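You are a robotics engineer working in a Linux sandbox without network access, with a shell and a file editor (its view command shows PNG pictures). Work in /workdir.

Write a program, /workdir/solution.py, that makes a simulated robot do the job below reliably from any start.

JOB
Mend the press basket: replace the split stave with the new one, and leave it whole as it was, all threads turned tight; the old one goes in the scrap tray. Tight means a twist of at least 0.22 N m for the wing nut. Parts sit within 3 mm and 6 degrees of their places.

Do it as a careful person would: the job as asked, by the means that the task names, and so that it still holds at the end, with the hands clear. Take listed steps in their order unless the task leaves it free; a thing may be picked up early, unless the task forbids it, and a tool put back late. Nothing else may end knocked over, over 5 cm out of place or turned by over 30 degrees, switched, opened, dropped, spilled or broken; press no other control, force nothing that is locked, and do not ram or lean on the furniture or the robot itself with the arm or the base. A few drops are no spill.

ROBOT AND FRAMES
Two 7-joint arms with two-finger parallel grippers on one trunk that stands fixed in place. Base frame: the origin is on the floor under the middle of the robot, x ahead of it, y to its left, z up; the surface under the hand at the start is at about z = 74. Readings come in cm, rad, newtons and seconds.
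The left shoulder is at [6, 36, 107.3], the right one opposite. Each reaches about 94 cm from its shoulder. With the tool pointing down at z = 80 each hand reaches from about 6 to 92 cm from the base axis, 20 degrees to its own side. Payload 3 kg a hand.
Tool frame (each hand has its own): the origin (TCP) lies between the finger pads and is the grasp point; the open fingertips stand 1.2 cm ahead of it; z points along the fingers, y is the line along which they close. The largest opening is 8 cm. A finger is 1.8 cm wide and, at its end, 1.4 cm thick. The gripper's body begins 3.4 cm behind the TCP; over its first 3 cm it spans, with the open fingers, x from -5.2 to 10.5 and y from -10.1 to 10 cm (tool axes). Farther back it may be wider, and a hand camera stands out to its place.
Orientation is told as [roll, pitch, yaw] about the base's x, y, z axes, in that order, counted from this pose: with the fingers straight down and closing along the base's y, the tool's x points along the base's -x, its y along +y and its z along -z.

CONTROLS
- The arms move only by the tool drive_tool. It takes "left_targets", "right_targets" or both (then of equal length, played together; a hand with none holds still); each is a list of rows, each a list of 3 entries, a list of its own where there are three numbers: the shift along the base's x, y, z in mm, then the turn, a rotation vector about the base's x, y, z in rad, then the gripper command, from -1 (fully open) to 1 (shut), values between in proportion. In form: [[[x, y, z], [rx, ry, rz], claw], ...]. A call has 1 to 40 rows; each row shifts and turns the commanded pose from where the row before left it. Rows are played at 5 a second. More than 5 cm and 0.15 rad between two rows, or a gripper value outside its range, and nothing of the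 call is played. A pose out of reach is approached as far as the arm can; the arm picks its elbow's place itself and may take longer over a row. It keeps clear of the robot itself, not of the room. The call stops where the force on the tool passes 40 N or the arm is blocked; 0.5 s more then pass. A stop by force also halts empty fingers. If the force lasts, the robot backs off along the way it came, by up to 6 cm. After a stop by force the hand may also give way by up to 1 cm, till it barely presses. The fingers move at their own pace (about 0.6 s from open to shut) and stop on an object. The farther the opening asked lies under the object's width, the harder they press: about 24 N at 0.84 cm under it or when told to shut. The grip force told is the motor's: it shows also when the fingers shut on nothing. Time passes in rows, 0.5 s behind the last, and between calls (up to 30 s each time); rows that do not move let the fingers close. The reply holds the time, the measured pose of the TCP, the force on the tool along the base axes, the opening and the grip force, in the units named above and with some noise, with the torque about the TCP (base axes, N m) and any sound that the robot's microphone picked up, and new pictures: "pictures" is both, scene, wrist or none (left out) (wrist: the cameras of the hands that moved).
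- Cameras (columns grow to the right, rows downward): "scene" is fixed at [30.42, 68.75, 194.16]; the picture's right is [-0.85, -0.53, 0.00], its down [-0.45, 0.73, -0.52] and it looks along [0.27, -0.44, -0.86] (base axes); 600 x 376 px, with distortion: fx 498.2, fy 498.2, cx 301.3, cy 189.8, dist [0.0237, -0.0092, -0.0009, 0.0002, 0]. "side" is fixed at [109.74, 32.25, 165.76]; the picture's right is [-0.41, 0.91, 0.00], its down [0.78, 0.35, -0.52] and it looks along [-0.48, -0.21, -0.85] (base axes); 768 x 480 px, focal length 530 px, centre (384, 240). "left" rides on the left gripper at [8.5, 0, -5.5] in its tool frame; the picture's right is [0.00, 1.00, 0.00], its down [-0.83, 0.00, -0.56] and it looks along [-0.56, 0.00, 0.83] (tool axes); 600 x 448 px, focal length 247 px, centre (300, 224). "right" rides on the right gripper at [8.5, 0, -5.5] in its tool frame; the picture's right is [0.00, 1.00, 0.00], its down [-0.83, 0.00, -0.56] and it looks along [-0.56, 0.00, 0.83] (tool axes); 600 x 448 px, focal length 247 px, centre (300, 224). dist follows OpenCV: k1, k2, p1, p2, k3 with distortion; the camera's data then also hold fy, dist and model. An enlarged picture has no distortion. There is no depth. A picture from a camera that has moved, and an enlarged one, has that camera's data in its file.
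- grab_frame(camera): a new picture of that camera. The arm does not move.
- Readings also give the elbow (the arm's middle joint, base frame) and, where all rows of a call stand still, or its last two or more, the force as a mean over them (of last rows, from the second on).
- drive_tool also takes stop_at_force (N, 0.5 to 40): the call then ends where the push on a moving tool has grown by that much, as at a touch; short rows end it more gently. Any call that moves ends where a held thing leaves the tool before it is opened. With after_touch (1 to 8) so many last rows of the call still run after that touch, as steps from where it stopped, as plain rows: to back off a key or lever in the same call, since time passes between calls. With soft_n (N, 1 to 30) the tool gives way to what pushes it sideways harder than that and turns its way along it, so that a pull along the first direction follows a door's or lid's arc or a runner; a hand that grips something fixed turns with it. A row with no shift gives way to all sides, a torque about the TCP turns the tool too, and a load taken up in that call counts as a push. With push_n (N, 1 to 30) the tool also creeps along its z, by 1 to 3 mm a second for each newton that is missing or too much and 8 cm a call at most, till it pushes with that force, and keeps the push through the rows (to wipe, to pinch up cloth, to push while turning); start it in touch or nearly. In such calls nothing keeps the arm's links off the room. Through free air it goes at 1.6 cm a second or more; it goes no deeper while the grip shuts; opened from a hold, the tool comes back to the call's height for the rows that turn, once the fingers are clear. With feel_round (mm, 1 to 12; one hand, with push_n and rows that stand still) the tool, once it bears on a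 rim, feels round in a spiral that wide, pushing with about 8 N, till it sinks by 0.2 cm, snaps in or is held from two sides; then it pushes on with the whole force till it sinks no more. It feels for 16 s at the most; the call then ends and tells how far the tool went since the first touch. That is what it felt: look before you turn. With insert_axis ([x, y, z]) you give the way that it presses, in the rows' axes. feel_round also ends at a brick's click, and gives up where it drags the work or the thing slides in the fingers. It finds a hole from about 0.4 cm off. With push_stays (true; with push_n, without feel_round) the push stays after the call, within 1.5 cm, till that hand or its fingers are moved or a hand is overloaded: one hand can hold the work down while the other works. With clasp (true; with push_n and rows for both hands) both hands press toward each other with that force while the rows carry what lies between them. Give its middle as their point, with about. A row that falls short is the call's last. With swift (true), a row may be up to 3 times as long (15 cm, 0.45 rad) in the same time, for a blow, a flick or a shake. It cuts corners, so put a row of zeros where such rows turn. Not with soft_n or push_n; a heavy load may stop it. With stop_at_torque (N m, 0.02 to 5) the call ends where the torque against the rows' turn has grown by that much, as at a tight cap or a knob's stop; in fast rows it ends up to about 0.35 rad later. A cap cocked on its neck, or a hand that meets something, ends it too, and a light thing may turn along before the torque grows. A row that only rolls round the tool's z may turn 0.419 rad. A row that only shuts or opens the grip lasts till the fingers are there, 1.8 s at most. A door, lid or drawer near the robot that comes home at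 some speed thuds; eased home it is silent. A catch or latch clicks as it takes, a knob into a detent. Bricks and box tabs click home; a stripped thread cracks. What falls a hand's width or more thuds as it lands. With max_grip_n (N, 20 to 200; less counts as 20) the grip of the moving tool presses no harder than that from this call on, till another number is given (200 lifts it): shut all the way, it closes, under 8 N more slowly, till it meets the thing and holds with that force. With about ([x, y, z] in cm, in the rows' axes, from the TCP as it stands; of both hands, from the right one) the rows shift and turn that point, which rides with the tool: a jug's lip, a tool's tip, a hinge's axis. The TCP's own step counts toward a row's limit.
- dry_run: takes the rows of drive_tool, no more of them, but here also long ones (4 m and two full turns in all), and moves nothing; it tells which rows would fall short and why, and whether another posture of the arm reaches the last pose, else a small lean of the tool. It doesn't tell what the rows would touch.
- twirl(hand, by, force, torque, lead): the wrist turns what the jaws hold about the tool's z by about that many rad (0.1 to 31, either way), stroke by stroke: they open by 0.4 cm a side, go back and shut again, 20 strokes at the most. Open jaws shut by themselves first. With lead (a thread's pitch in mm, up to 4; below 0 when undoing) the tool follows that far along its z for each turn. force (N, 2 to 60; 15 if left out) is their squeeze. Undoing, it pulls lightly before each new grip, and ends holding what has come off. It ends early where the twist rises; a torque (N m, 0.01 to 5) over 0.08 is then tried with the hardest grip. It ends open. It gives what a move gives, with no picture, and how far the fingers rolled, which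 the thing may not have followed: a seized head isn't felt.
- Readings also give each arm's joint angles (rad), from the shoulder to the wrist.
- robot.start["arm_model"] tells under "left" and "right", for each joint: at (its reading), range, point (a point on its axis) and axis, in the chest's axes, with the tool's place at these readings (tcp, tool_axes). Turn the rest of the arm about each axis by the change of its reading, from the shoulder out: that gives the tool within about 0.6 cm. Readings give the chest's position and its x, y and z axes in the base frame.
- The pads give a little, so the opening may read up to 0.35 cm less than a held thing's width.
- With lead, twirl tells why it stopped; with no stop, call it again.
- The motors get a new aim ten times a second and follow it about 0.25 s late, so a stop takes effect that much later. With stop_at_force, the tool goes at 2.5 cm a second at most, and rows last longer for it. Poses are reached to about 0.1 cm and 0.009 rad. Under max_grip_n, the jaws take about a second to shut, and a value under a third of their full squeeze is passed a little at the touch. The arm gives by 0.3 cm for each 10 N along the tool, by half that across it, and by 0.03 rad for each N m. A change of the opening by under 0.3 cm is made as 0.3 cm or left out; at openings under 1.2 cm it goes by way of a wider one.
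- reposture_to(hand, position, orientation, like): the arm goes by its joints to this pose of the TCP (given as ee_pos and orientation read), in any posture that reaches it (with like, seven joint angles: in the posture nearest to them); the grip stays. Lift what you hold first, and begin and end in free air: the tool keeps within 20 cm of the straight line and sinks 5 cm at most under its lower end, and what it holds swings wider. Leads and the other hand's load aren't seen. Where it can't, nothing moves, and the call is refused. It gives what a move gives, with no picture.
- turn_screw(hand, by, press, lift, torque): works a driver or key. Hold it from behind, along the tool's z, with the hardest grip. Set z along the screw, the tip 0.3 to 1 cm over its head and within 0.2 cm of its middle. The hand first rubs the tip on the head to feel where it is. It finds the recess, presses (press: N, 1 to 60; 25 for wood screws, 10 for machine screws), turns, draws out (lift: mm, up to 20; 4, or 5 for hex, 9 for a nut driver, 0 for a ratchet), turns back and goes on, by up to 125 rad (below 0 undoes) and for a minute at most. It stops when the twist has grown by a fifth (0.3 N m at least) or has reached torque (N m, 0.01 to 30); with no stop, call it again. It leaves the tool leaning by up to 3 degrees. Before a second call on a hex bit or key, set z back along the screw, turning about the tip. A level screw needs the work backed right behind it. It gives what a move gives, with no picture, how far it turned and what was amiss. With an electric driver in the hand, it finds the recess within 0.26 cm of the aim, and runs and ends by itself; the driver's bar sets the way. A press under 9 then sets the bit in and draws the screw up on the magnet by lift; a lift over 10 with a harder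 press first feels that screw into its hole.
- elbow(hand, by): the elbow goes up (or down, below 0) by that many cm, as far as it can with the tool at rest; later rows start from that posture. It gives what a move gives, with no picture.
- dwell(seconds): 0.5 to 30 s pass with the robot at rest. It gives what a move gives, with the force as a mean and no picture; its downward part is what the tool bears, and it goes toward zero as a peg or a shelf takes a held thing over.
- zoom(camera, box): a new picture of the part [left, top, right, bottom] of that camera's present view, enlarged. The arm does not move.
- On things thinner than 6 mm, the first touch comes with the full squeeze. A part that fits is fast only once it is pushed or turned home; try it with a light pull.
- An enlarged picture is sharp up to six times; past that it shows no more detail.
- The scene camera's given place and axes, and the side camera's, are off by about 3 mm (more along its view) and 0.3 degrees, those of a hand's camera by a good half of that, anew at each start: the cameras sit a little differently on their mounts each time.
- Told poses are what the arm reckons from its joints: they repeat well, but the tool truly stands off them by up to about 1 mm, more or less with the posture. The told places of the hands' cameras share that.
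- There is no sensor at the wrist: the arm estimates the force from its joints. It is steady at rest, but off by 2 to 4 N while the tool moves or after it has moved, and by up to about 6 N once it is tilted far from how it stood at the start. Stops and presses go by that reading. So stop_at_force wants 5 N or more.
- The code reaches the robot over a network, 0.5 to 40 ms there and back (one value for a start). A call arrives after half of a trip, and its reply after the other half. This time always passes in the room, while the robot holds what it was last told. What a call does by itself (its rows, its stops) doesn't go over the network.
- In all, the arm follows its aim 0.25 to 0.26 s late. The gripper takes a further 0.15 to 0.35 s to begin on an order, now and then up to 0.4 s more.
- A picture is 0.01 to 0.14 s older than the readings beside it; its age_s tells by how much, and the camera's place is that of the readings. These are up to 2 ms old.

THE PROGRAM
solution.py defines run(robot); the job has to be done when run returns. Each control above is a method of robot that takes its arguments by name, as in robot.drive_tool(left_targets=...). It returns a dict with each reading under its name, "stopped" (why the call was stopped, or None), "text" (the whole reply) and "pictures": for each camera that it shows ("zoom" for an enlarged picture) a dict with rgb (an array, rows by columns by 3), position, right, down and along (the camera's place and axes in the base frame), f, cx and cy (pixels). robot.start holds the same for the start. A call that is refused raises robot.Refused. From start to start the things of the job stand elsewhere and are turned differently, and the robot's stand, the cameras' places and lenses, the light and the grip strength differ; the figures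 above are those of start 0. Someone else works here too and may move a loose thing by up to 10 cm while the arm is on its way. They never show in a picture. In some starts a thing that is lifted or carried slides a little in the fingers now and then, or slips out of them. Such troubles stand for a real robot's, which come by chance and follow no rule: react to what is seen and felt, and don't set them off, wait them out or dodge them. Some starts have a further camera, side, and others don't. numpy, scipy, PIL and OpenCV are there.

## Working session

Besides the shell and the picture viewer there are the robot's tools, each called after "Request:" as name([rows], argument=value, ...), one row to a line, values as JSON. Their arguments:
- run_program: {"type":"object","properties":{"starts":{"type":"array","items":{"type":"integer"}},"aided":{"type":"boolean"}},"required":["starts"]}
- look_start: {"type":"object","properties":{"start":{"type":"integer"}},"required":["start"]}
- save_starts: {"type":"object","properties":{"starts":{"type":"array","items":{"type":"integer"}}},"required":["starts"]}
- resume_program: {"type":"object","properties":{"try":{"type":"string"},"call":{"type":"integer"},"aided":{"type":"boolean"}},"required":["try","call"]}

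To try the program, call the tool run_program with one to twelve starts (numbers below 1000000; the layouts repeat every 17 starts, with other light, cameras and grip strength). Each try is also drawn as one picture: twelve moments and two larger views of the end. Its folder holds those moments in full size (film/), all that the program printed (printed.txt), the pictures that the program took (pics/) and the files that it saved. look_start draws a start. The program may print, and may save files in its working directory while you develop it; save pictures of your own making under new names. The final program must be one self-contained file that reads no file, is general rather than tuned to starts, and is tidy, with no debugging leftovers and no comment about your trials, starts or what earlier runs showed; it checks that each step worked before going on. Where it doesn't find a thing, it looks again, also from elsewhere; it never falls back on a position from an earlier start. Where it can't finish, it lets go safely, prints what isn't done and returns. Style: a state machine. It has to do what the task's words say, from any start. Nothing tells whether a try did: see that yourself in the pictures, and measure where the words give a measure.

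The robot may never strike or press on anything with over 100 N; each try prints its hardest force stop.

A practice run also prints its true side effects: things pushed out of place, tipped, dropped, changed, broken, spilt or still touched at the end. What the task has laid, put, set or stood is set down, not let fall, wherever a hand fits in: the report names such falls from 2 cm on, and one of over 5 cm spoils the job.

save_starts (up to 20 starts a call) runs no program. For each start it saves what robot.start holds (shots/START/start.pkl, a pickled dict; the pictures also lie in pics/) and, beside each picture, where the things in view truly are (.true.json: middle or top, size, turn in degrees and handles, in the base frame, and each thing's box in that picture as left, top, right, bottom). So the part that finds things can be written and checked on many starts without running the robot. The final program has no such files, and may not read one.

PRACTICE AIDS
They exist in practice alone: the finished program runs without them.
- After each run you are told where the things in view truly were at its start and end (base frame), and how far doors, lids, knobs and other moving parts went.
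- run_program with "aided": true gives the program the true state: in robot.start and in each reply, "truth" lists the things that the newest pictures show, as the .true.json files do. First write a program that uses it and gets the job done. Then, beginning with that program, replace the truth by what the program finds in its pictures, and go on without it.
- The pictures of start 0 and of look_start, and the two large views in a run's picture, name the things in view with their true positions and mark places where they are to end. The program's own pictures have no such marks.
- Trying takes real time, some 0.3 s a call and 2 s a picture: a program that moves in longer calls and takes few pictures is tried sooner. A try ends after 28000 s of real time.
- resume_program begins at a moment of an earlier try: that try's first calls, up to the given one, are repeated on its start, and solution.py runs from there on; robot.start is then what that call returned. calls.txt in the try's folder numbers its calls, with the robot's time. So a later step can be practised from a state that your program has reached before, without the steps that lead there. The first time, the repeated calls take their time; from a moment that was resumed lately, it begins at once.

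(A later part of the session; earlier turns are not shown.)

View /workdir/dev/t.png

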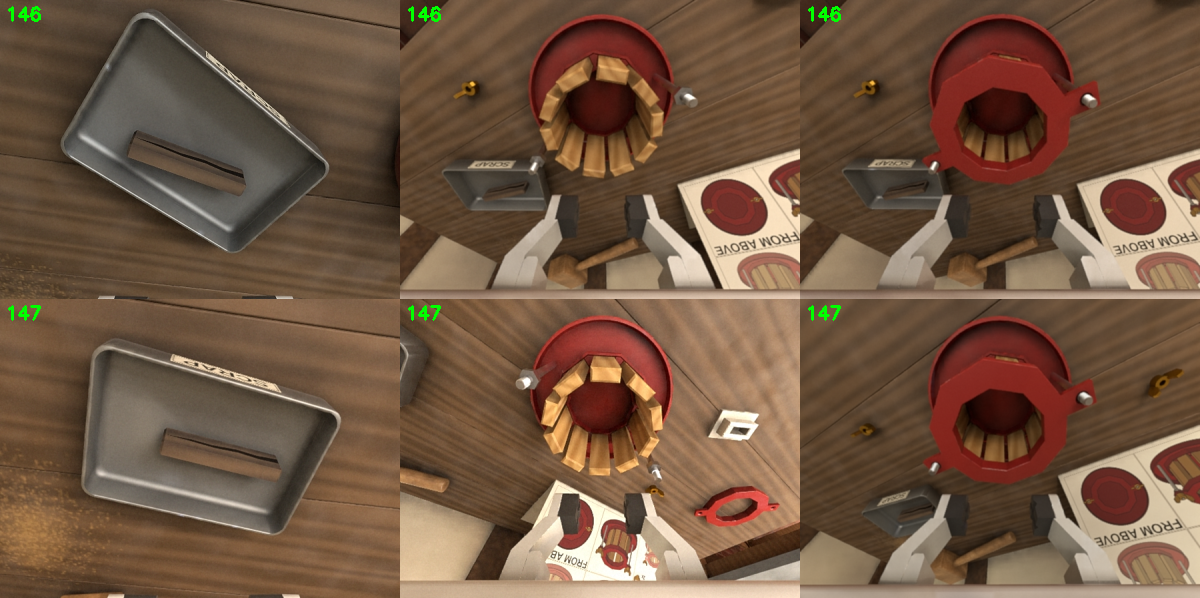

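Request:
run_program(starts=[148,149,150,151,152,153,154,155,156,157,158,159])

```text
start 148: the program ran to its end; ended at 695 s after 312 calls; force stops 0; side effects: none; picture: runs/021_start148/film.png
truly, at the start (base frame, cm): juice pan middle [49.2, 14.0, 80.4], turned -85.0 degrees; new stave middle [48.8, 32.9, 79.8], turned -74.0 degrees; stave middle [44.8, 10.2, 80.0], turned -49.0 degrees; stave middle [47.9, 8.3, 80.0], turned -13.0 degrees; stave middle [51.4, 8.6, 80.0], turned 23.0 degrees; stave middle [54.2, 10.9, 80.0], turned 59.0 degrees; stave middle [55.0, 14.4, 80.0], turned 95.0 degrees; stave middle [53.6, 17.7, 80.0], turned 131.0 degrees; stave middle [50.6, 19.6, 80.0], turned 167.0 degrees; stave middle [47.0, 19.3, 80.0], turned -157.0 degrees; stave middle [44.3, 17.0, 80.0], turned -121.0 degrees; top hoop middle [49.2, 14.0, 84.6], turned -85.0 degrees; wing nut middle [48.5, 22.5, 86.6], turned -85.0 degrees; wing nut middle [49.9, 5.4, 86.6], turned -85.0 degrees; split stave middle [43.4, 13.5, 80.0], turned -85.0 degrees; basket scrap top [46.3, -20.8, 74.4], turned -83.0 degrees
truly, at the end (base frame, cm): juice pan middle [49.2, 14.0, 80.4], turned -86.0 degrees; new stave middle [43.4, 13.5, 80.0], turned -86.0 degrees; stave middle [44.8, 10.3, 80.0], turned -50.0 degrees; stave middle [47.8, 8.4, 80.0], turned -14.0 degrees; stave middle [51.4, 8.6, 80.0], turned 22.0 degrees; stave middle [54.1, 10.9, 80.0], turned 58.0 degrees; stave middle [55.0, 14.4, 80.0], turned 94.0 degrees; stave middle [53.7, 17.7, 80.0], turned 130.0 degrees; stave middle [50.6, 19.6, 80.0], turned 166.0 degrees; stave middle [47.0, 19.4, 80.0], turned -158.0 degrees; stave middle [44.3, 17.1, 80.0], turned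 -122.0 degrees; top hoop middle [49.2, 13.9, 84.6], turned -86.0 degrees; wing nut middle [48.6, 22.6, 86.6], turned 68.0 degrees; wing nut middle [49.8, 5.4, 86.6], turned -113.0 degrees; split stave middle [46.2, -19.4, 75.7], turned 92.0 degrees; basket scrap top [46.3, -20.8, 74.4], turned -83.0 degrees

start 149: the program ran to its end; ended at 689 s after 324 calls; force stops 0; side effects: none; picture: runs/021_start149/film.png
truly, at the start (base frame, cm): juice pan middle [59.1, -1.3, 80.4], turned -92.0 degrees; new stave middle [67.9, 24.6, 79.8], turned -87.0 degrees; stave middle [54.3, -4.6, 80.0], turned -56.0 degrees; stave middle [57.1, -6.8, 80.0], turned -20.0 degrees; stave middle [60.7, -6.9, 80.0], turned 16.0 degrees; stave middle [63.7, -4.9, 80.0], turned 52.0 degrees; stave middle [64.9, -1.5, 80.0], turned 88.0 degrees; stave middle [63.9, 1.9, 80.0], turned 124.0 degrees; stave middle [61.0, 4.1, 80.0], turned 160.0 degrees; stave middle [57.4, 4.2, 80.0], turned -164.0 degrees; stave middle [54.5, 2.2, 80.0], turned -128.0 degrees; top hoop middle [59.1, -1.3, 84.6], turned -92.0 degrees; wing nut middle [59.3, 7.3, 86.6], turned -92.0 degrees; wing nut middle [58.8, -9.9, 86.6], turned -92.0 degrees; split stave middle [53.3, -1.2, 80.0], turned -92.0 degrees; basket scrap top [82.5, -15.3, 74.4], turned -118.0 degrees
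truly, at the end (base frame, cm): juice pan middle [59.1, -1.3, 80.4], turned -91.0 degrees; new stave middle [53.3, -1.2, 80.0], turned -91.0 degrees; stave middle [54.3, -4.6, 80.0], turned -55.0 degrees; stave middle [57.2, -6.8, 80.0], turned -19.0 degrees; stave middle [60.8, -6.8, 80.0], turned 17.0 degrees; stave middle [63.7, -4.8, 80.0], turned 53.0 degrees; stave middle [64.9, -1.4, 80.0], turned 89.0 degrees; stave middle [63.9, 2.0, 80.0], turned 125.0 degrees; stave middle [61.0, 4.2, 80.0], turned 161.0 degrees; stave middle [57.4, 4.3, 80.0], turned -163.0 degrees; stave middle [54.5, 2.2, 80.0], turned -127.0 degrees; top hoop middle [59.2, -1.3, 84.6], turned -91.0 degrees; wing nut middle [59.3, 7.3, 86.6], turned 57.0 degrees; wing nut middle [58.9, -9.9, 86.6], turned 61.0 degrees; split stave middle [82.1, -16.6, 75.7], turned 122.0 degrees; basket scrap top [82.5, -15.3, 74.4], turned -118.0 degrees

start 150: the program ran to its end; ended at 849 s after 380 calls; force stops 0; side effects: none; picture: runs/021_start150/film.png
truly, at the start (base frame, cm): juice pan middle [70.3, 7.2, 80.4], turned -75.0 degrees; new stave middle [51.2, 20.8, 79.8], turned -102.0 degrees; stave middle [66.7, 2.7, 80.0], turned -39.0 degrees; stave middle [70.1, 1.4, 80.0], turned -3.0 degrees; stave middle [73.5, 2.4, 80.0], turned 33.0 degrees; stave middle [75.7, 5.2, 80.0], turned 69.0 degrees; stave middle [75.9, 8.8, 80.0], turned 105.0 degrees; stave middle [73.9, 11.8, 80.0], turned 141.0 degrees; stave middle [70.6, 13.0, 80.0], turned 177.0 degrees; stave middle [67.1, 12.1, 80.0], turned -147.0 degrees; stave middle [64.9, 9.3, 80.0], turned -111.0 degrees; top hoop middle [70.3, 7.2, 84.6], turned -75.0 degrees; wing nut middle [68.0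, 15.5, 86.6], turned -75.0 degrees; wing nut middle [72.6, -1.1, 86.6], turned -75.0 degrees; split stave middle [64.7, 5.7, 80.0], turned -75.0 degrees; basket scrap top [87.7, -22.7, 74.4], turned -72.0 degrees
truly, at the end (base frame, cm): juice pan middle [70.2, 7.2, 80.4], turned -75.0 degrees; new stave middle [64.7, 5.7, 80.0], turned -74.0 degrees; stave middle [66.6, 2.7, 80.0], turned -39.0 degrees; stave middle [70.0, 1.4, 80.0], turned -3.0 degrees; stave middle [73.4, 2.4, 80.0], turned 33.0 degrees; stave middle [75.7, 5.2, 80.0], turned 69.0 degrees; stave middle [75.8, 8.7, 80.0], turned 105.0 degrees; stave middle [73.9, 11.7, 80.0], turned 141.0 degrees; stave middle [70.5, 13.0, 80.0], turned 177.0 degrees; stave middle [67.1, 12.0, 80.0], turned -147.0 degrees; stave middle [64.8, 9.2, 80.0], turned -111.0 degrees; top hoop middle [70.3, 7.2, 84.6], turned -74.0 degrees; wing nut middle [68.0, 15.5, 86.6], turned 75.0 degrees; wing nut middle [72.5, -1.1, 86.6], turned -99.0 degrees; split stave middle [87.5, -21.8, 75.7], turned 92.0 degrees; basket scrap top [87.8, -22.9, 74.4], turned -71.0 degrees
park_nut: the wing nut slipped out of the fingers
park_nut: no hand could get at the wing nut
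perch_nut: the wing nut slipped out of the fingers

start 151: the program ran to its end; ended at 703 s after 318 calls; force stops 0; side effects: none; picture: runs/021_start151/film.png
truly, at the start (base frame, cm): juice pan middle [55.3, 8.1, 80.4], turned -76.0 degrees; new stave middle [61.9, 33.2, 79.8], turned -58.0 degrees; stave middle [51.6, 3.7, 80.0], turned -40.0 degrees; stave middle [54.9, 2.4, 80.0], turned -4.0 degrees; stave middle [58.4, 3.3, 80.0], turned 32.0 degrees; stave middle [60.7, 6.0, 80.0], turned 68.0 degrees; stave middle [60.9, 9.6, 80.0], turned 104.0 degrees; stave middle [59.0, 12.6, 80.0], turned 140.0 degrees; stave middle [55.7, 13.9, 80.0], turned 176.0 degrees; stave middle [52.2, 13.0, 80.0], turned -148.0 degrees; stave middle [49.9, 10.3, 80.0], turned -112.0 degrees; top hoop middle [55.3, 8.1, 84.6], turned -76.0 degrees; wing nut middle [53.2, 16.5, 86.6], turned -76.0 degrees; wing nut middle [57.5, -0.2, 86.6], turned -76.0 degrees; split stave middle [49.7, 6.7, 80.0], turned -76.0 degrees; basket scrap top [81.9, -18.1, 74.4], turned -94.0 degrees
truly, at the end (base frame, cm): juice pan middle [55.3, 8.2, 80.4], turned -75.0 degrees; new stave middle [49.6, 6.6, 80.0], turned -75.0 degrees; stave middle [51.6, 3.7, 80.0], turned -39.0 degrees; stave middle [55.0, 2.4, 80.0], turned -3.0 degrees; stave middle [58.4, 3.3, 80.0], turned 33.0 degrees; stave middle [60.7, 6.1, 80.0], turned 69.0 degrees; stave middle [60.9, 9.6, 80.0], turned 105.0 degrees; stave middle [55.6, 13.9, 80.0], turned 177.0 degrees; stave middle [52.1, 13.0, 80.0], turned -147.0 degrees; stave middle [49.9, 10.3, 80.0], turned -111.0 degrees; top hoop middle [55.2, 8.1, 84.6], turned -75.0 degrees; wing nut middle [53.1, 16.5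, 86.6], turned 73.0 degrees; wing nut middle [57.5, -0.2, 86.6], turned 79.0 degrees; split stave middle [80.4, -19.5, 75.7], turned -166.0 degrees; basket scrap top [81.9, -18.1, 74.4], turned -94.0 degrees

start 152: the program ran to its end; ended at 716 s after 322 calls; force stops 0; side effects: none; picture: runs/021_start152/film.png
truly, at the start (base frame, cm): juice pan middle [71.4, 4.9, 80.4], turned -79.0 degrees; new stave middle [60.0, 23.8, 79.8], turned -101.0 degrees; stave middle [67.4, 0.6, 80.0], turned -43.0 degrees; stave middle [70.7, -0.9, 80.0], turned -7.0 degrees; stave middle [74.2, -0.2, 80.0], turned 29.0 degrees; stave middle [76.7, 2.4, 80.0], turned 65.0 degrees; stave middle [77.1, 6.0, 80.0], turned 101.0 degrees; stave middle [75.4, 9.1, 80.0], turned 137.0 degrees; stave middle [72.1, 10.6, 80.0], turned 173.0 degrees; stave middle [68.6, 9.9, 80.0], turned -151.0 degrees; stave middle [66.1, 7.3, 80.0], turned -115.0 degrees; top hoop middle [71.4, 4.9, 84.6], turned -79.0 degrees; wing nut middle [69.8, 13.3, 86.6], turned -79.0 degrees; wing nut middle [73.0, -3.6, 86.6], turned -79.0 degrees; split stave middle [65.7, 3.8, 80.0], turned -79.0 degrees; basket scrap top [65.2, -31.0, 74.4], turned -81.0 degrees
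truly, at the end (base frame, cm): juice pan middle [71.4, 4.9, 80.4], turned -79.0 degrees; new stave middle [65.8, 3.8, 80.0], turned -79.0 degrees; stave middle [67.5, 0.7, 80.0], turned -43.0 degrees; stave middle [70.7, -0.9, 80.0], turned -7.0 degrees; stave middle [74.2, -0.2, 80.0], turned 29.0 degrees; stave middle [76.7, 2.4, 80.0], turned 65.0 degrees; stave middle [77.1, 6.0, 80.0], turned 101.0 degrees; stave middle [75.4, 9.1, 80.0], turned 137.0 degrees; stave middle [72.2, 10.6, 80.0], turned 173.0 degrees; stave middle [68.6, 10.0, 80.0], turned -151.0 degrees; stave middle [66.2, 7.4, 80.0], turned -115.0 degrees; top hoop middle [71.5, 4.9, 84.6], turned -79.0 degrees; wing nut middle [69.8, 13.3, 86.6], turned 70.0 degrees; wing nut middle [73.0, -3.6, 86.6], turned 69.0 degrees; split stave middle [65.2, -29.6, 75.7], turned 80.0 degrees; basket scrap top [65.2, -31.0, 74.4], turned -81.0 degrees

start 153: the program ran to its end; ended at 695 s after 313 calls; force stops 0; side effects: none; picture: runs/021_start153/film.png
truly, at the start (base frame, cm): juice pan middle [69.5, 13.2, 80.4], turned -108.0 degrees; new stave middle [62.4, 36.3, 79.8], turned -88.0 degrees; stave middle [63.9, 11.5, 80.0], turned -72.0 degrees; stave middle [66.0, 8.6, 80.0], turned -36.0 degrees; stave middle [69.4, 7.4, 80.0], turned 0.0 degrees; stave middle [72.9, 8.5, 80.0], turned 36.0 degrees; stave middle [75.0, 11.4, 80.0], turned 72.0 degrees; stave middle [75.0, 15.0, 80.0], turned 108.0 degrees; stave middle [72.9, 17.9, 80.0], turned 144.0 degrees; stave middle [69.5, 19.0, 80.0], turned 180.0 degrees; stave middle [66.1, 17.9, 80.0], turned -144.0 degrees; top hoop middle [69.5, 13.2, 84.6], turned -108.0 degrees; wing nut middle [72.2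, 21.4, 86.6], turned -108.0 degrees; wing nut middle [66.8, 5.1, 86.6], turned -108.0 degrees; split stave middle [64.0, 15.1, 80.0], turned -108.0 degrees; basket scrap top [68.7, -14.2, 74.4], turned -53.0 degrees
truly, at the end (base frame, cm): juice pan middle [69.4, 13.3, 80.4], turned -107.0 degrees; new stave middle [63.8, 15.0, 80.0], turned -107.0 degrees; stave middle [63.9, 11.5, 80.0], turned -71.0 degrees; stave middle [66.1, 8.6, 80.0], turned -35.0 degrees; stave middle [69.5, 7.5, 80.0], turned 1.0 degrees; stave middle [72.9, 8.7, 80.0], turned 37.0 degrees; stave middle [75.0, 11.6, 80.0], turned 73.0 degrees; stave middle [74.9, 15.2, 80.0], turned 109.0 degrees; stave middle [72.8, 18.1, 80.0], turned 145.0 degrees; stave middle [69.3, 19.1, 80.0], turned -179.0 degrees; stave middle [66.0, 18.0, 80.0], turned -143.0 degrees; top hoop middle [69.5, 13.3, 84.6], turned -107.0 degrees; wing nut middle [72.0, 21.5, 86.6], turned 43.0 degrees; wing nut middle [66.9, 5.1, 86.6], turned 45.0 degrees; split stave middle [67.8, -15.2, 75.7], turned -160.0 degrees; basket scrap top [68.7, -14.2, 74.4], turned -53.0 degrees

start 154: the program ran to its end; ended at 881 s after 405 calls; force stops 0; side effects: none; picture: runs/021_start154/film.png
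truly, at the start (base frame, cm): juice pan middle [43.8, 2.7, 80.4], turned -64.0 degrees; new stave middle [53.0, 23.0, 79.8], turned -101.0 degrees; stave middle [41.0, -2.4, 80.0], turned -28.0 degrees; stave middle [44.6, -3.1, 80.0], turned 8.0 degrees; stave middle [47.8, -1.5, 80.0], turned 44.0 degrees; stave middle [49.5, 1.6, 80.0], turned 80.0 degrees; stave middle [49.0, 5.2, 80.0], turned 116.0 degrees; stave middle [46.5, 7.8, 80.0], turned 152.0 degrees; stave middle [43.0, 8.4, 80.0], turned -172.0 degrees; stave middle [39.8, 6.9, 80.0], turned -136.0 degrees; stave middle [38.1, 3.7, 80.0], turned -100.0 degrees; top hoop middle [43.8, 2.7, 84.6], turned -64.0 degrees; wing nut middle [40.1, 10.5, 86.6], turned -64.0 degrees; wing nut middle [47.5, -5.1, 86.6], turned -64.0 degrees; split stave middle [38.6, 0.2, 80.0], turned -64.0 degrees; basket scrap top [64.7, -25.3, 74.4], turned -91.0 degrees
truly, at the end (base frame, cm): juice pan middle [43.8, 2.7, 80.4], turned -65.0 degrees; new stave middle [38.5, 0.2, 80.0], turned -64.0 degrees; stave middle [41.0, -2.4, 80.0], turned -29.0 degrees; stave middle [44.5, -3.0, 80.0], turned 7.0 degrees; stave middle [47.8, -1.5, 80.0], turned 43.0 degrees; stave middle [49.5, 1.6, 80.0], turned 79.0 degrees; stave middle [49.0, 5.2, 80.0], turned 115.0 degrees; stave middle [46.6, 7.8, 80.0], turned 151.0 degrees; stave middle [43.0, 8.5, 80.0], turned -173.0 degrees; stave middle [39.8, 6.9, 80.0], turned -137.0 degrees; stave middle [38.1, 3.8, 80.0], turned -101.0 degrees; top hoop middle [43.8, 2.7, 84.6], turned -64.0 degrees; wing nut middle [40.1, 10.5, 86.6], turned -91.0 degrees; wing nut middle [47.5, -5.1, 86.6], turned 90.0 degrees; split stave middle [64.7, -23.9, 75.7], turned 83.0 degrees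; basket scrap top [64.7, -25.3, 74.4], turned -91.0 degrees
perch_nut: the wing nut slipped out of the fingers

start 155: the program ran to its end; ended at 760 s after 350 calls; force stops 0; side effects: none; picture: runs/021_start155/film.png
truly, at the start (base frame, cm): juice pan middle [65.0, 11.4, 80.4], turned -48.0 degrees; new stave middle [48.9, 36.1, 79.8], turned -99.0 degrees; stave middle [63.9, 5.7, 80.0], turned -12.0 degrees; stave middle [67.4, 6.1, 80.0], turned 24.0 degrees; stave middle [70.1, 8.5, 80.0], turned 60.0 degrees; stave middle [70.8, 12.1, 80.0], turned 96.0 degrees; stave middle [69.3, 15.3, 80.0], turned 132.0 degrees; stave middle [66.2, 17.1, 80.0], turned 168.0 degrees; stave middle [62.6, 16.7, 80.0], turned -156.0 degrees; stave middle [60.0, 14.3, 80.0], turned -120.0 degrees; stave middle [59.3, 10.8, 80.0], turned -84.0 degrees; top hoop middle [65.0, 11.4, 84.6], turned -48.0 degrees; wing nut middle [59.2, 17.8, 86.6], turned -48.0 degrees; wing nut middle [70.8, 5.1, 86.6], turned -48.0 degrees; split stave middle [60.7, 7.5, 80.0], turned -48.0 degrees; basket scrap top [64.2, -16.3, 74.4], turned -86.0 degrees
truly, at the end (base frame, cm): juice pan middle [65.0, 11.4, 80.4], turned -48.0 degrees; new stave middle [60.7, 7.4, 80.0], turned -48.0 degrees; stave middle [63.9, 5.7, 80.0], turned -12.0 degrees; stave middle [67.4, 6.1, 80.0], turned 24.0 degrees; stave middle [70.1, 8.6, 80.0], turned 60.0 degrees; stave middle [70.8, 12.1, 80.0], turned 96.0 degrees; stave middle [69.3, 15.3, 80.0], turned 132.0 degrees; stave middle [66.2, 17.1, 80.0], turned 168.0 degrees; stave middle [62.6, 16.7, 80.0], turned -156.0 degrees; stave middle [60.0, 14.3, 80.0], turned -120.0 degrees; stave middle [59.3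, 10.8, 80.0], turned -84.0 degrees; top hoop middle [65.1, 11.4, 84.6], turned -48.0 degrees; wing nut middle [59.2, 17.8, 86.6], turned 104.0 degrees; wing nut middle [70.8, 5.1, 86.6], turned 106.0 degrees; split stave middle [62.9, -17.9, 75.7], turned -157.0 degrees; basket scrap top [64.2, -16.3, 74.4], turned -86.0 degrees
park_hoop: the hoop slipped out of the fingers

start 156: the program ran to its end; ended at 720 s after 326 calls; force stops 0; side effects: none; picture: runs/021_start156/film.png
truly, at the start (base frame, cm): juice pan middle [67.6, 12.5, 80.4], turned -94.0 degrees; new stave middle [66.6, 33.2, 79.8], turned -87.0 degrees; stave middle [62.7, 9.5, 80.0], turned -58.0 degrees; stave middle [65.4, 7.2, 80.0], turned -22.0 degrees; stave middle [69.0, 6.9, 80.0], turned 14.0 degrees; stave middle [72.0, 8.8, 80.0], turned 50.0 degrees; stave middle [73.4, 12.1, 80.0], turned 86.0 degrees; stave middle [72.5, 15.6, 80.0], turned 122.0 degrees; stave middle [69.8, 17.9, 80.0], turned 158.0 degrees; stave middle [66.2, 18.2, 80.0], turned -166.0 degrees; stave middle [63.2, 16.3, 80.0], turned -130.0 degrees; top hoop middle [67.6, 12.5, 84.6], turned -94.0 degrees; wing nut middle [68.3, 21.1, 86.6], turned -94.0 degrees; wing nut middle [66.9, 4.0, 86.6], turned -94.0 degrees; split stave middle [61.8, 13.0, 80.0], turned -94.0 degrees; basket scrap top [76.4, -13.1, 74.4], turned -100.0 degrees
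truly, at the end (base frame, cm): juice pan middle [67.5, 12.6, 80.4], turned -94.0 degrees; new stave middle [61.7, 13.0, 80.0], turned -94.0 degrees; stave middle [62.6, 9.5, 80.0], turned -58.0 degrees; stave middle [65.4, 7.2, 80.0], turned -22.0 degrees; stave middle [68.9, 7.0, 80.0], turned 14.0 degrees; stave middle [72.0, 8.9, 80.0], turned 50.0 degrees; stave middle [73.3, 12.2, 80.0], turned 86.0 degrees; stave middle [72.4, 15.7, 80.0], turned 122.0 degrees; stave middle [69.7, 18.0, 80.0], turned 158.0 degrees; stave middle [66.1, 18.2, 80.0], turned -166.0 degrees; stave middle [63.1, 16.3, 80.0], turned -130.0 degrees; top hoop middle [67.6, 12.6, 84.6], turned -94.0 degrees; wing nut middle [68.1, 21.2, 86.6], turned -123.0 degrees; wing nut middle [66.9, 4.0, 86.6], turned -125.0 degrees; split stave middle [74.5, -14.1, 75.7], turned -175.0 degrees; basket scrap top [76.4, -13.1, 74.4], turned -100.0 degrees
perch_nut: the wing nut slipped out of the fingers

start 157: the program ran to its end; ended at 699 s after 322 calls; force stops 0; side effects: none; picture: runs/021_start157/film.png
truly, at the start (base frame, cm): juice pan middle [78.7, 18.0, 80.4], turned -76.0 degrees; new stave middle [82.4, 39.5, 79.8], turned -87.0 degrees; stave middle [74.9, 13.6, 80.0], turned -40.0 degrees; stave middle [78.2, 12.2, 80.0], turned -4.0 degrees; stave middle [81.7, 13.0, 80.0], turned 32.0 degrees; stave middle [84.1, 15.8, 80.0], turned 68.0 degrees; stave middle [84.3, 19.4, 80.0], turned 104.0 degrees; stave middle [82.4, 22.4, 80.0], turned 140.0 degrees; stave middle [79.1, 23.8, 80.0], turned 176.0 degrees; stave middle [75.6, 22.9, 80.0], turned -148.0 degrees; stave middle [73.3, 20.2, 80.0], turned -112.0 degrees; top hoop middle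 [78.7, 18.0, 84.6], turned -76.0 degrees; wing nut middle [76.7, 26.3, 86.6], turned -76.0 degrees; wing nut middle [80.7, 9.6, 86.6], turned -76.0 degrees; split stave middle [73.1, 16.6, 80.0], turned -76.0 degrees; basket scrap top [78.8, -11.0, 74.4], turned -57.0 degrees
truly, at the end (base frame, cm): juice pan middle [78.7, 18.0, 80.4], turned -77.0 degrees; new stave middle [73.1, 16.7, 80.0], turned -77.0 degrees; stave middle [75.0, 13.7, 80.0], turned -41.0 degrees; stave middle [78.2, 12.3, 80.0], turned -5.0 degrees; stave middle [81.7, 13.1, 80.0], turned 31.0 degrees; stave middle [84.1, 15.8, 80.0], turned 67.0 degrees; stave middle [84.4, 19.4, 80.0], turned 103.0 degrees; stave middle [82.5, 22.4, 80.0], turned 139.0 degrees; stave middle [79.2, 23.8, 80.0], turned 175.0 degrees; stave middle [75.7, 23.0, 80.0], turned -149.0 degrees; stave middle [73.4, 20.3, 80.0], turned -113.0 degrees; top hoop middle [78.8, 18.0, 84.6], turned -77.0 degrees; wing nut middle [76.8, 26.4, 86.6], turned -106.0 degrees; wing nut middle [80.7, 9.7, 86.6], turned -107.0 degrees; split stave middle [78.2, -9.6, 75.7], turned 94.0 degrees; basket scrap top [78.8, -11.0, 74.4], turned -57.0 degrees

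start 158: the program ran to its end; ended at 673 s after 309 calls; force stops 0; side effects: none; picture: runs/021_start158/film.png
truly, at the start (base frame, cm): juice pan middle [72.2, 3.3, 80.4], turned -121.0 degrees; new stave middle [52.3, 20.8, 79.8], turned -88.0 degrees; stave middle [66.4, 2.8, 80.0], turned -85.0 degrees; stave middle [67.8, -0.5, 80.0], turned -49.0 degrees; stave middle [70.9, -2.3, 80.0], turned -13.0 degrees; stave middle [74.4, -2.0, 80.0], turned 23.0 degrees; stave middle [77.2, 0.3, 80.0], turned 59.0 degrees; stave middle [78.0, 3.8, 80.0], turned 95.0 degrees; stave middle [76.6, 7.1, 80.0], turned 131.0 degrees; stave middle [73.5, 9.0, 80.0], turned 167.0 degrees; stave middle [69.9, 8.7, 80.0], turned -157.0 degrees; top hoop middle [72.2, 3.3, 84.6], turned -121.0 degrees; wing nut middle [76.6, 10.7, 86.6], turned -121.0 degrees; wing nut middle [67.8, -4.1, 86.6], turned -121.0 degrees; split stave middle [67.2, 6.3, 80.0], turned -121.0 degrees; basket scrap top [67.5, -25.9, 74.4], turned -105.0 degrees
truly, at the end (base frame, cm): juice pan middle [72.1, 3.5, 80.4], turned -120.0 degrees; new stave middle [67.0, 6.3, 80.0], turned -120.0 degrees; stave middle [66.3, 2.9, 80.0], turned -84.0 degrees; stave middle [67.8, -0.4, 80.0], turned -48.0 degrees; stave middle [70.9, -2.2, 80.0], turned -12.0 degrees; stave middle [74.4, -1.8, 80.0], turned 24.0 degrees; stave middle [77.1, 0.6, 80.0], turned 60.0 degrees; stave middle [77.8, 4.1, 80.0], turned 96.0 degrees; stave middle [76.4, 7.3, 80.0], turned 132.0 degrees; stave middle [73.3, 9.1, 80.0], turned 168.0 degrees; stave middle [69.7, 8.8, 80.0], turned -156.0 degrees; top hoop middle [72.1, 3.5, 84.6], turned -120.0 degrees; wing nut middle [76.4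, 10.9, 86.6], turned -146.0 degrees; wing nut middle [67.8, -4.0, 86.6], turned -150.0 degrees; split stave middle [67.8, -25.6, 75.7], turned 17.0 degrees; basket scrap top [67.5, -25.9, 74.4], turned -105.0 degrees

start 159: the program ran to its end; ended at 716 s after 318 calls; force stops 0; side effects: none; picture: runs/021_start159/film.png
truly, at the start (base frame, cm): juice pan middle [74.3, -4.2, 80.4], turned -119.0 degrees; new stave middle [73.8, 20.8, 79.8], turned -50.0 degrees; stave middle [68.6, -4.9, 80.0], turned -83.0 degrees; stave middle [70.1, -8.1, 80.0], turned -47.0 degrees; stave middle [73.2, -9.9, 80.0], turned -11.0 degrees; stave middle [76.8, -9.4, 80.0], turned 25.0 degrees; stave middle [79.4, -7.0, 80.0], turned 61.0 degrees; stave middle [80.1, -3.5, 80.0], turned 97.0 degrees; stave middle [78.6, -0.2, 80.0], turned 133.0 degrees; stave middle [75.4, 1.5, 80.0], turned 169.0 degrees; stave middle [71.9, 1.1, 80.0], turned -155.0 degrees; top hoop middle [74.3, -4.2, 84.6], turned -119.0 degrees; wing nut middle [78.5, 3.3, 86.6], turned -119.0 degrees; wing nut middle [70.2, -11.7, 86.6], turned -119.0 degrees; split stave middle [69.3, -1.4, 80.0], turned -119.0 degrees; basket scrap top [79.6, -34.4, 74.4], turned -117.0 degrees
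truly, at the end (base frame, cm): juice pan middle [74.3, -4.2, 80.4], turned -119.0 degrees; new stave middle [69.2, -1.4, 80.0], turned -119.0 degrees; stave middle [68.5, -4.9, 80.0], turned -83.0 degrees; stave middle [70.1, -8.1, 80.0], turned -47.0 degrees; stave middle [73.2, -9.9, 80.0], turned -11.0 degrees; stave middle [76.7, -9.4, 80.0], turned 25.0 degrees; stave middle [79.4, -7.0, 80.0], turned 61.0 degrees; stave middle [80.1, -3.5, 80.0], turned 97.0 degrees; stave middle [78.5, -0.2, 80.0], turned 133.0 degrees; stave middle [75.4, 1.5, 80.0], turned 169.0 degrees; stave middle [71.9, 1.1, 80.0], turned -155.0 degrees; top hoop middle [74.3, -4.2, 84.6], turned -119.0 degrees; wing nut middle [78.5, 3.4, 86.6], turned -148.0 degrees; wing nut middle [70.1, -11.7, 86.6], turned -148.0 degrees; split stave middle [77.6, -35.1, 75.7], turned 177.0 degrees; basket scrap top [79.6, -34.4, 74.4], turned -117.0 degrees
```

```bash
cd /workdir; ls runs/021_start151 runs/021_start151/film; ls runs/021_start151/pics | grep png | tr '\n' ' '; echo; tail -25 runs/021_start151/calls.txt | cut -c1-220; md5sum solution.py
```

```text
runs/021_start151:
calls.txt
film
film.png
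pics
printed.txt
solution.py

runs/021_start151/film:
00_0s.png
01_37s.png
02_72s.png
03_99s.png
04_129s.png
05_167s.png
06_229s.png
07_288s.png
08_359s.png
09_446s.png
10_590s.png
11_703s.png
000_left.png 000_right.png 000_scene.png 000_side.png 002_left.png 004_right.png 008_left.png 010_zoom.png 013_zoom.png 019_zoom.png 020_zoom.png 029_zoom.png 030_zoom.png 082_zoom.png 089_left.png 090_zoom.png 098_left.png 099_zoom.png 147_zoom.png 155_right.png 157_right.png 159_right.png 161_right.png 168_right.png 174_right.png 177_right.png 183_zoom.png 184_zoom.png 191_zoom.png 195_zoom.png 201_zoom.png 203_left.png 204_zoom.png 206_left.png 207_zoom.png 214_left.png 217_zoom.png 224_right.png 226_right.png 227_right.png 233_right.png 237_zoom.png 243_zoom.png 248_left.png 249_zoom.png 250_zoom.png 256_zoom.png 257_zoom.png 298_left.png 299_zoom.png 301_zoom.png 307_zoom.png 309_left.png 310_zoom.png 311_zoom.png 318_left.png 319_zoom.png 361_left.png 362_zoom.png 
294 646.8 s drive_tool
295 649.1 s drive_tool
296 653.5 s drive_tool
297 656.2 s drive_tool
298 660.9 s drive_tool
299 663.3 s drive_tool
300 667.8 s drive_tool
301 670.1 s drive_tool
302 674.6 s drive_tool
303 678.6 s drive_tool
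304 683.3 s drive_tool
305 686.8 s drive_tool
306 687.7 s drive_tool
307 688.6 s drive_tool
308 689.6 s drive_tool
309 690.5 s drive_tool
310 691.4 s drive_tool
311 692.4 s drive_tool
312 693.3 s drive_tool
313 695.0 s drive_tool
314 696.0 s drive_tool
315 696.0 s grab_frame
316 696.1 s zoom
317 702.2 s drive_tool
318 703.2 s drive_tool
cf346e8b45b9ca2793aadb81f91b9295  solution.py
```

View /workdir/runs/021_start151/film.png

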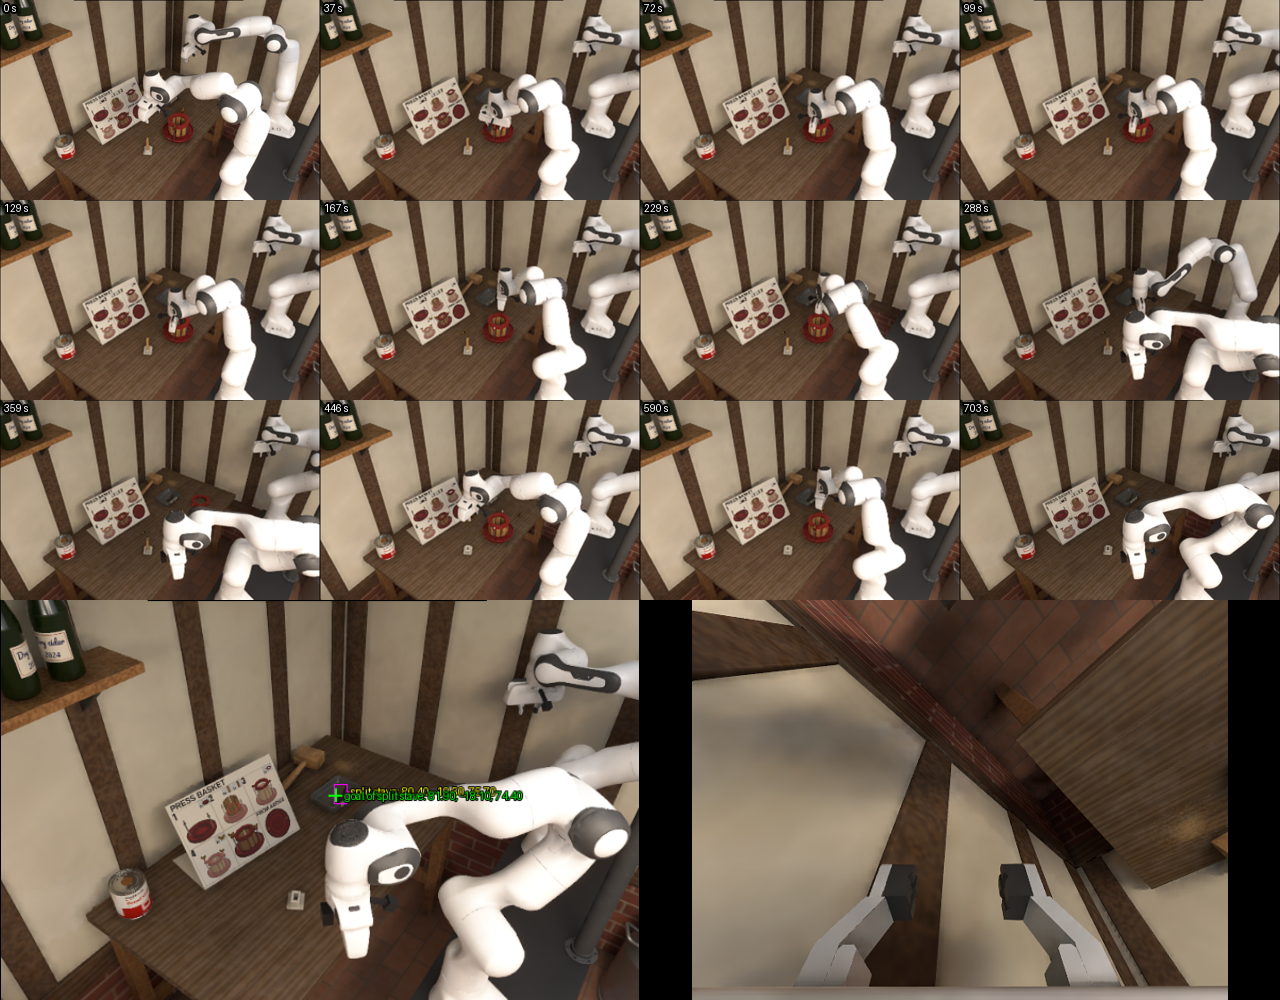

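```bash
cd /workdir && python - <<'E'
import cv2,numpy as np
ims=[cv2.resize(cv2.imread(f'runs/021_start151/pics/{n}.png'),(600,448)) for n in ('214_left','217_zoom','233_right','248_left','361_left','362_zoom')]
cv2.imwrite('dev/t.png',np.vstack([np.hstack(ims[:3]),np.hstack(ims[3:])]))
E
python - <<'E'
# nut angle past its first seat, against the pan
d={148:(-85,-86,68,-113),149:(-92,-91,57,61),150:(-75,-75,75,-99),151:(-76,-75,73,79),152:(-79,-79,70,69),153:(-108,-107,43,45),154:(-64,-65,-91,90),155:(-48,-48,104,106),156:(-94,-94,-123,-125),157:(-76,-77,-106,-107),158:(-121,-120,-146,-150),159:(-119,-119,-148,-148)}
for s,(a,p,n1,n2) in d.items():
    x=[(p-n)%180 for n in (n1,n2)]
    print(s,x,[round(0.1+0.0225*v,2) for v in x])
E
```

```text
148 [26, 27] [0.68, 0.71]
149 [32, 28] [0.82, 0.73]
150 [30, 24] [0.77, 0.64]
151 [32, 26] [0.82, 0.68]
152 [31, 32] [0.8, 0.82]
153 [30, 28] [0.77, 0.73]
154 [26, 25] [0.68, 0.66]
155 [28, 26] [0.73, 0.68]
156 [29, 31] [0.75, 0.8]
157 [29, 30] [0.75, 0.77]
158 [26, 30] [0.68, 0.77]
159 [29, 29] [0.75, 0.75]
```

View /workdir/dev/t.png

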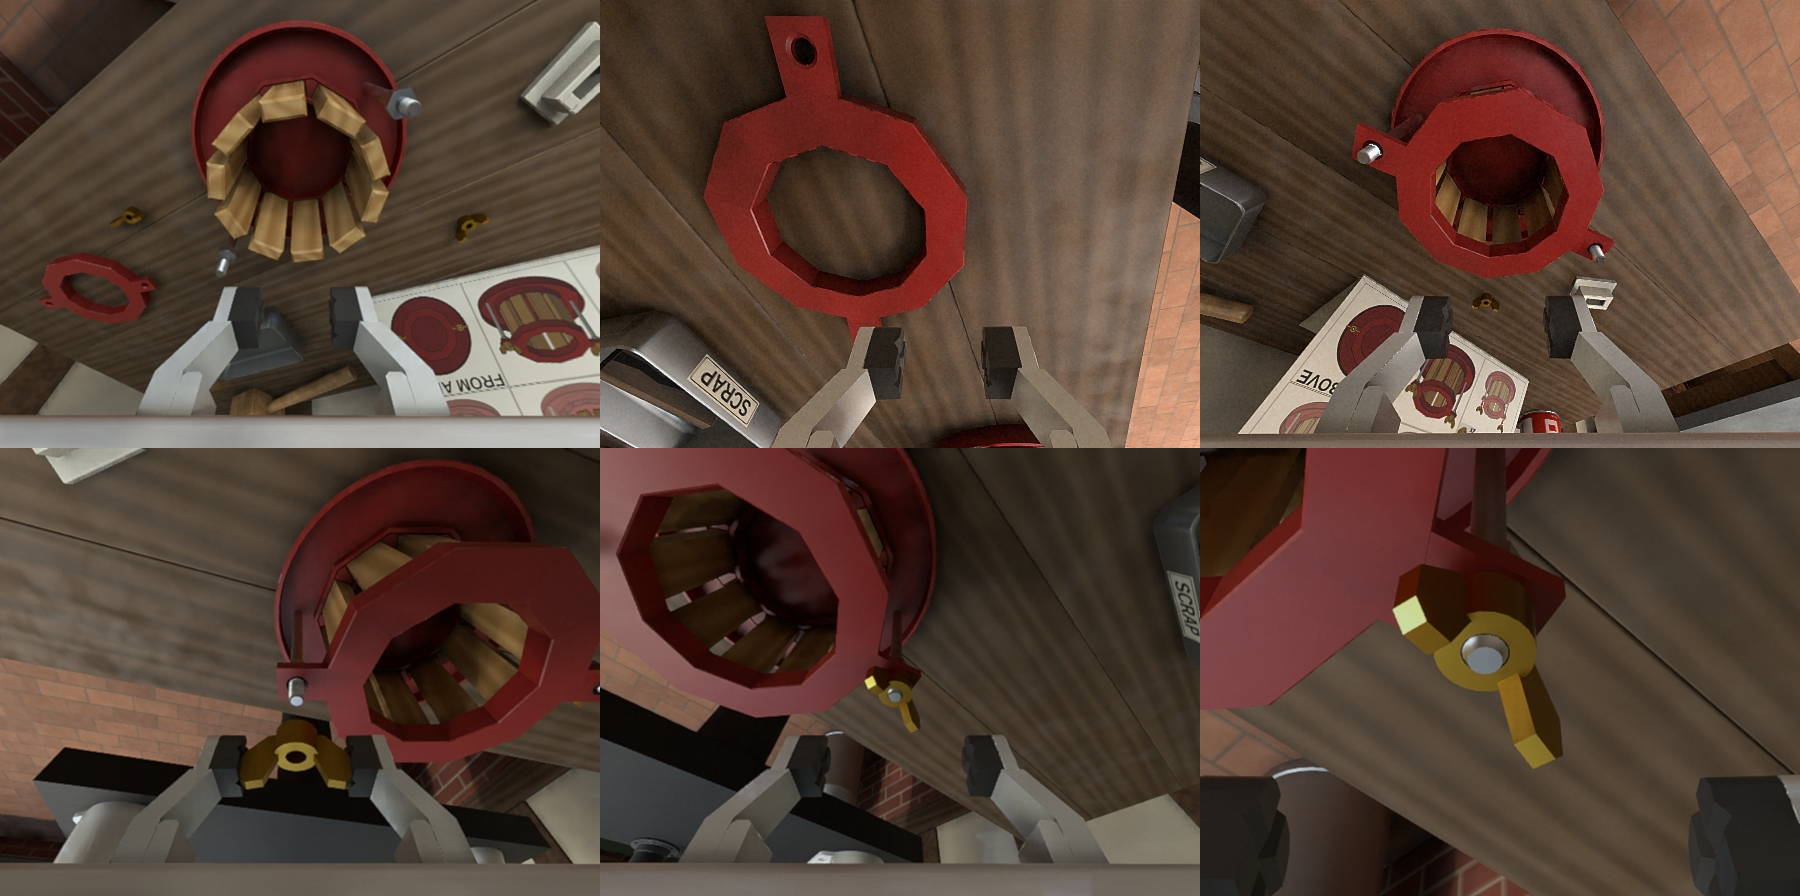

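```bash
cd /workdir && ls runs/021_start150/pics | grep png | tr '\n' ' '; cmp solution.py runs/021_start150/solution.py && echo same; python - <<'E'
import cv2,numpy as np,glob,os
fs=sorted(f for f in glob.glob('runs/021_start150/pics/*.png'))
fs=[f for f in fs if 75<=int(os.path.basename(f)[:3])<=215][:24]
ims=[]
for f in fs:
    im=cv2.resize(cv2.imread(f),(300,224)); cv2.putText(im,os.path.basename(f)[:-4],(4,16),0,0.55,(0,255,0),2); ims.append(im)
while len(ims)%6: ims.append(np.zeros_like(ims[0]))
cv2.imwrite('dev/t.png',np.vstack([np.hstack(ims[i:i+6]) for i in range(0,len(ims),6)]))
E
```

```text
000_left.png 000_right.png 000_scene.png 000_side.png 002_left.png 004_right.png 008_left.png 010_left.png 013_zoom.png 020_zoom.png 021_zoom.png 030_zoom.png 031_zoom.png 083_zoom.png 090_left.png 091_zoom.png 099_left.png 100_zoom.png 147_left.png 149_right.png 153_zoom.png 155_zoom.png 157_zoom.png 159_zoom.png 161_zoom.png 163_zoom.png 170_right.png 172_left.png 176_zoom.png 178_zoom.png 180_zoom.png 189_zoom.png 191_zoom.png 199_left.png 206_left.png 212_left.png 216_right.png 222_zoom.png 223_zoom.png 230_zoom.png 232_zoom.png 239_zoom.png 241_right.png 242_zoom.png 244_right.png 245_zoom.png 251_zoom.png 255_zoom.png 261_left.png 263_left.png 264_left.png 270_left.png 273_zoom.png 279_zoom.png 281_left.png 282_zoom.png 283_zoom.png 289_zoom.png 290_zoom.png 332_left.png 333_zoom.png 335_left.png 337_right.png 340_zoom.png 342_zoom.png 344_zoom.png 353_zoom.png 357_right.png 359_left.png 362_zoom.png 364_zoom.png 366_zoom.png 374_zoom.png 376_right.png 377_zoom.png 378_zoom.png 384_zoom.png 385_zoom.png 425_right.png 426_zoom.png same
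```

View /workdir/dev/t.png

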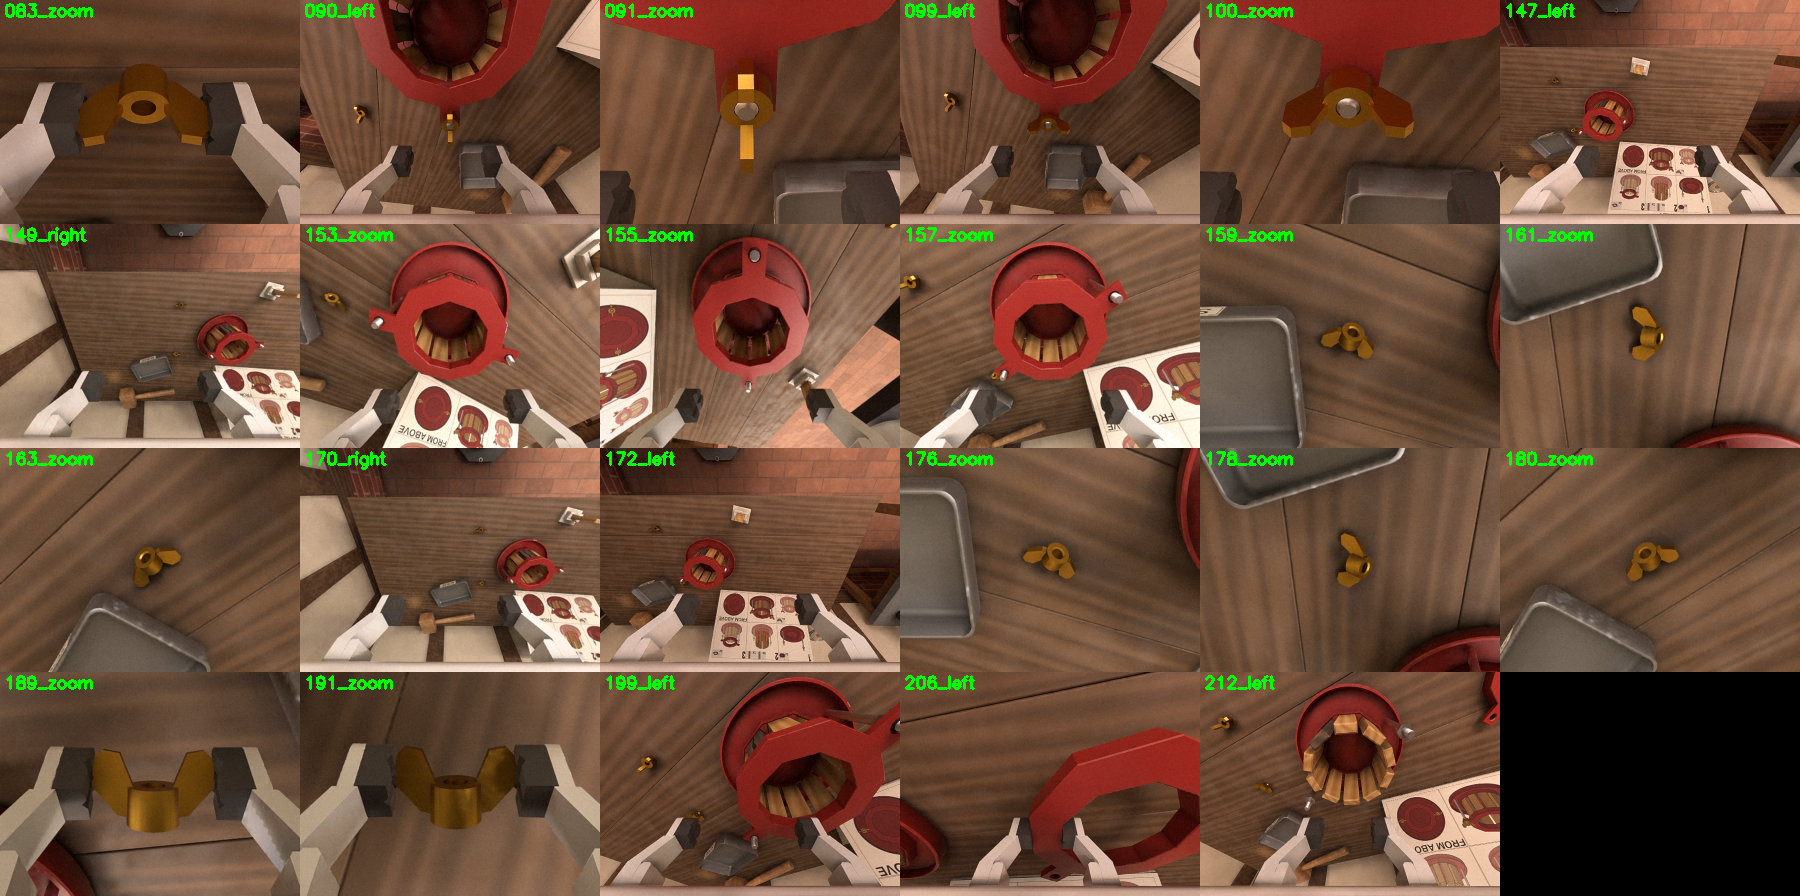

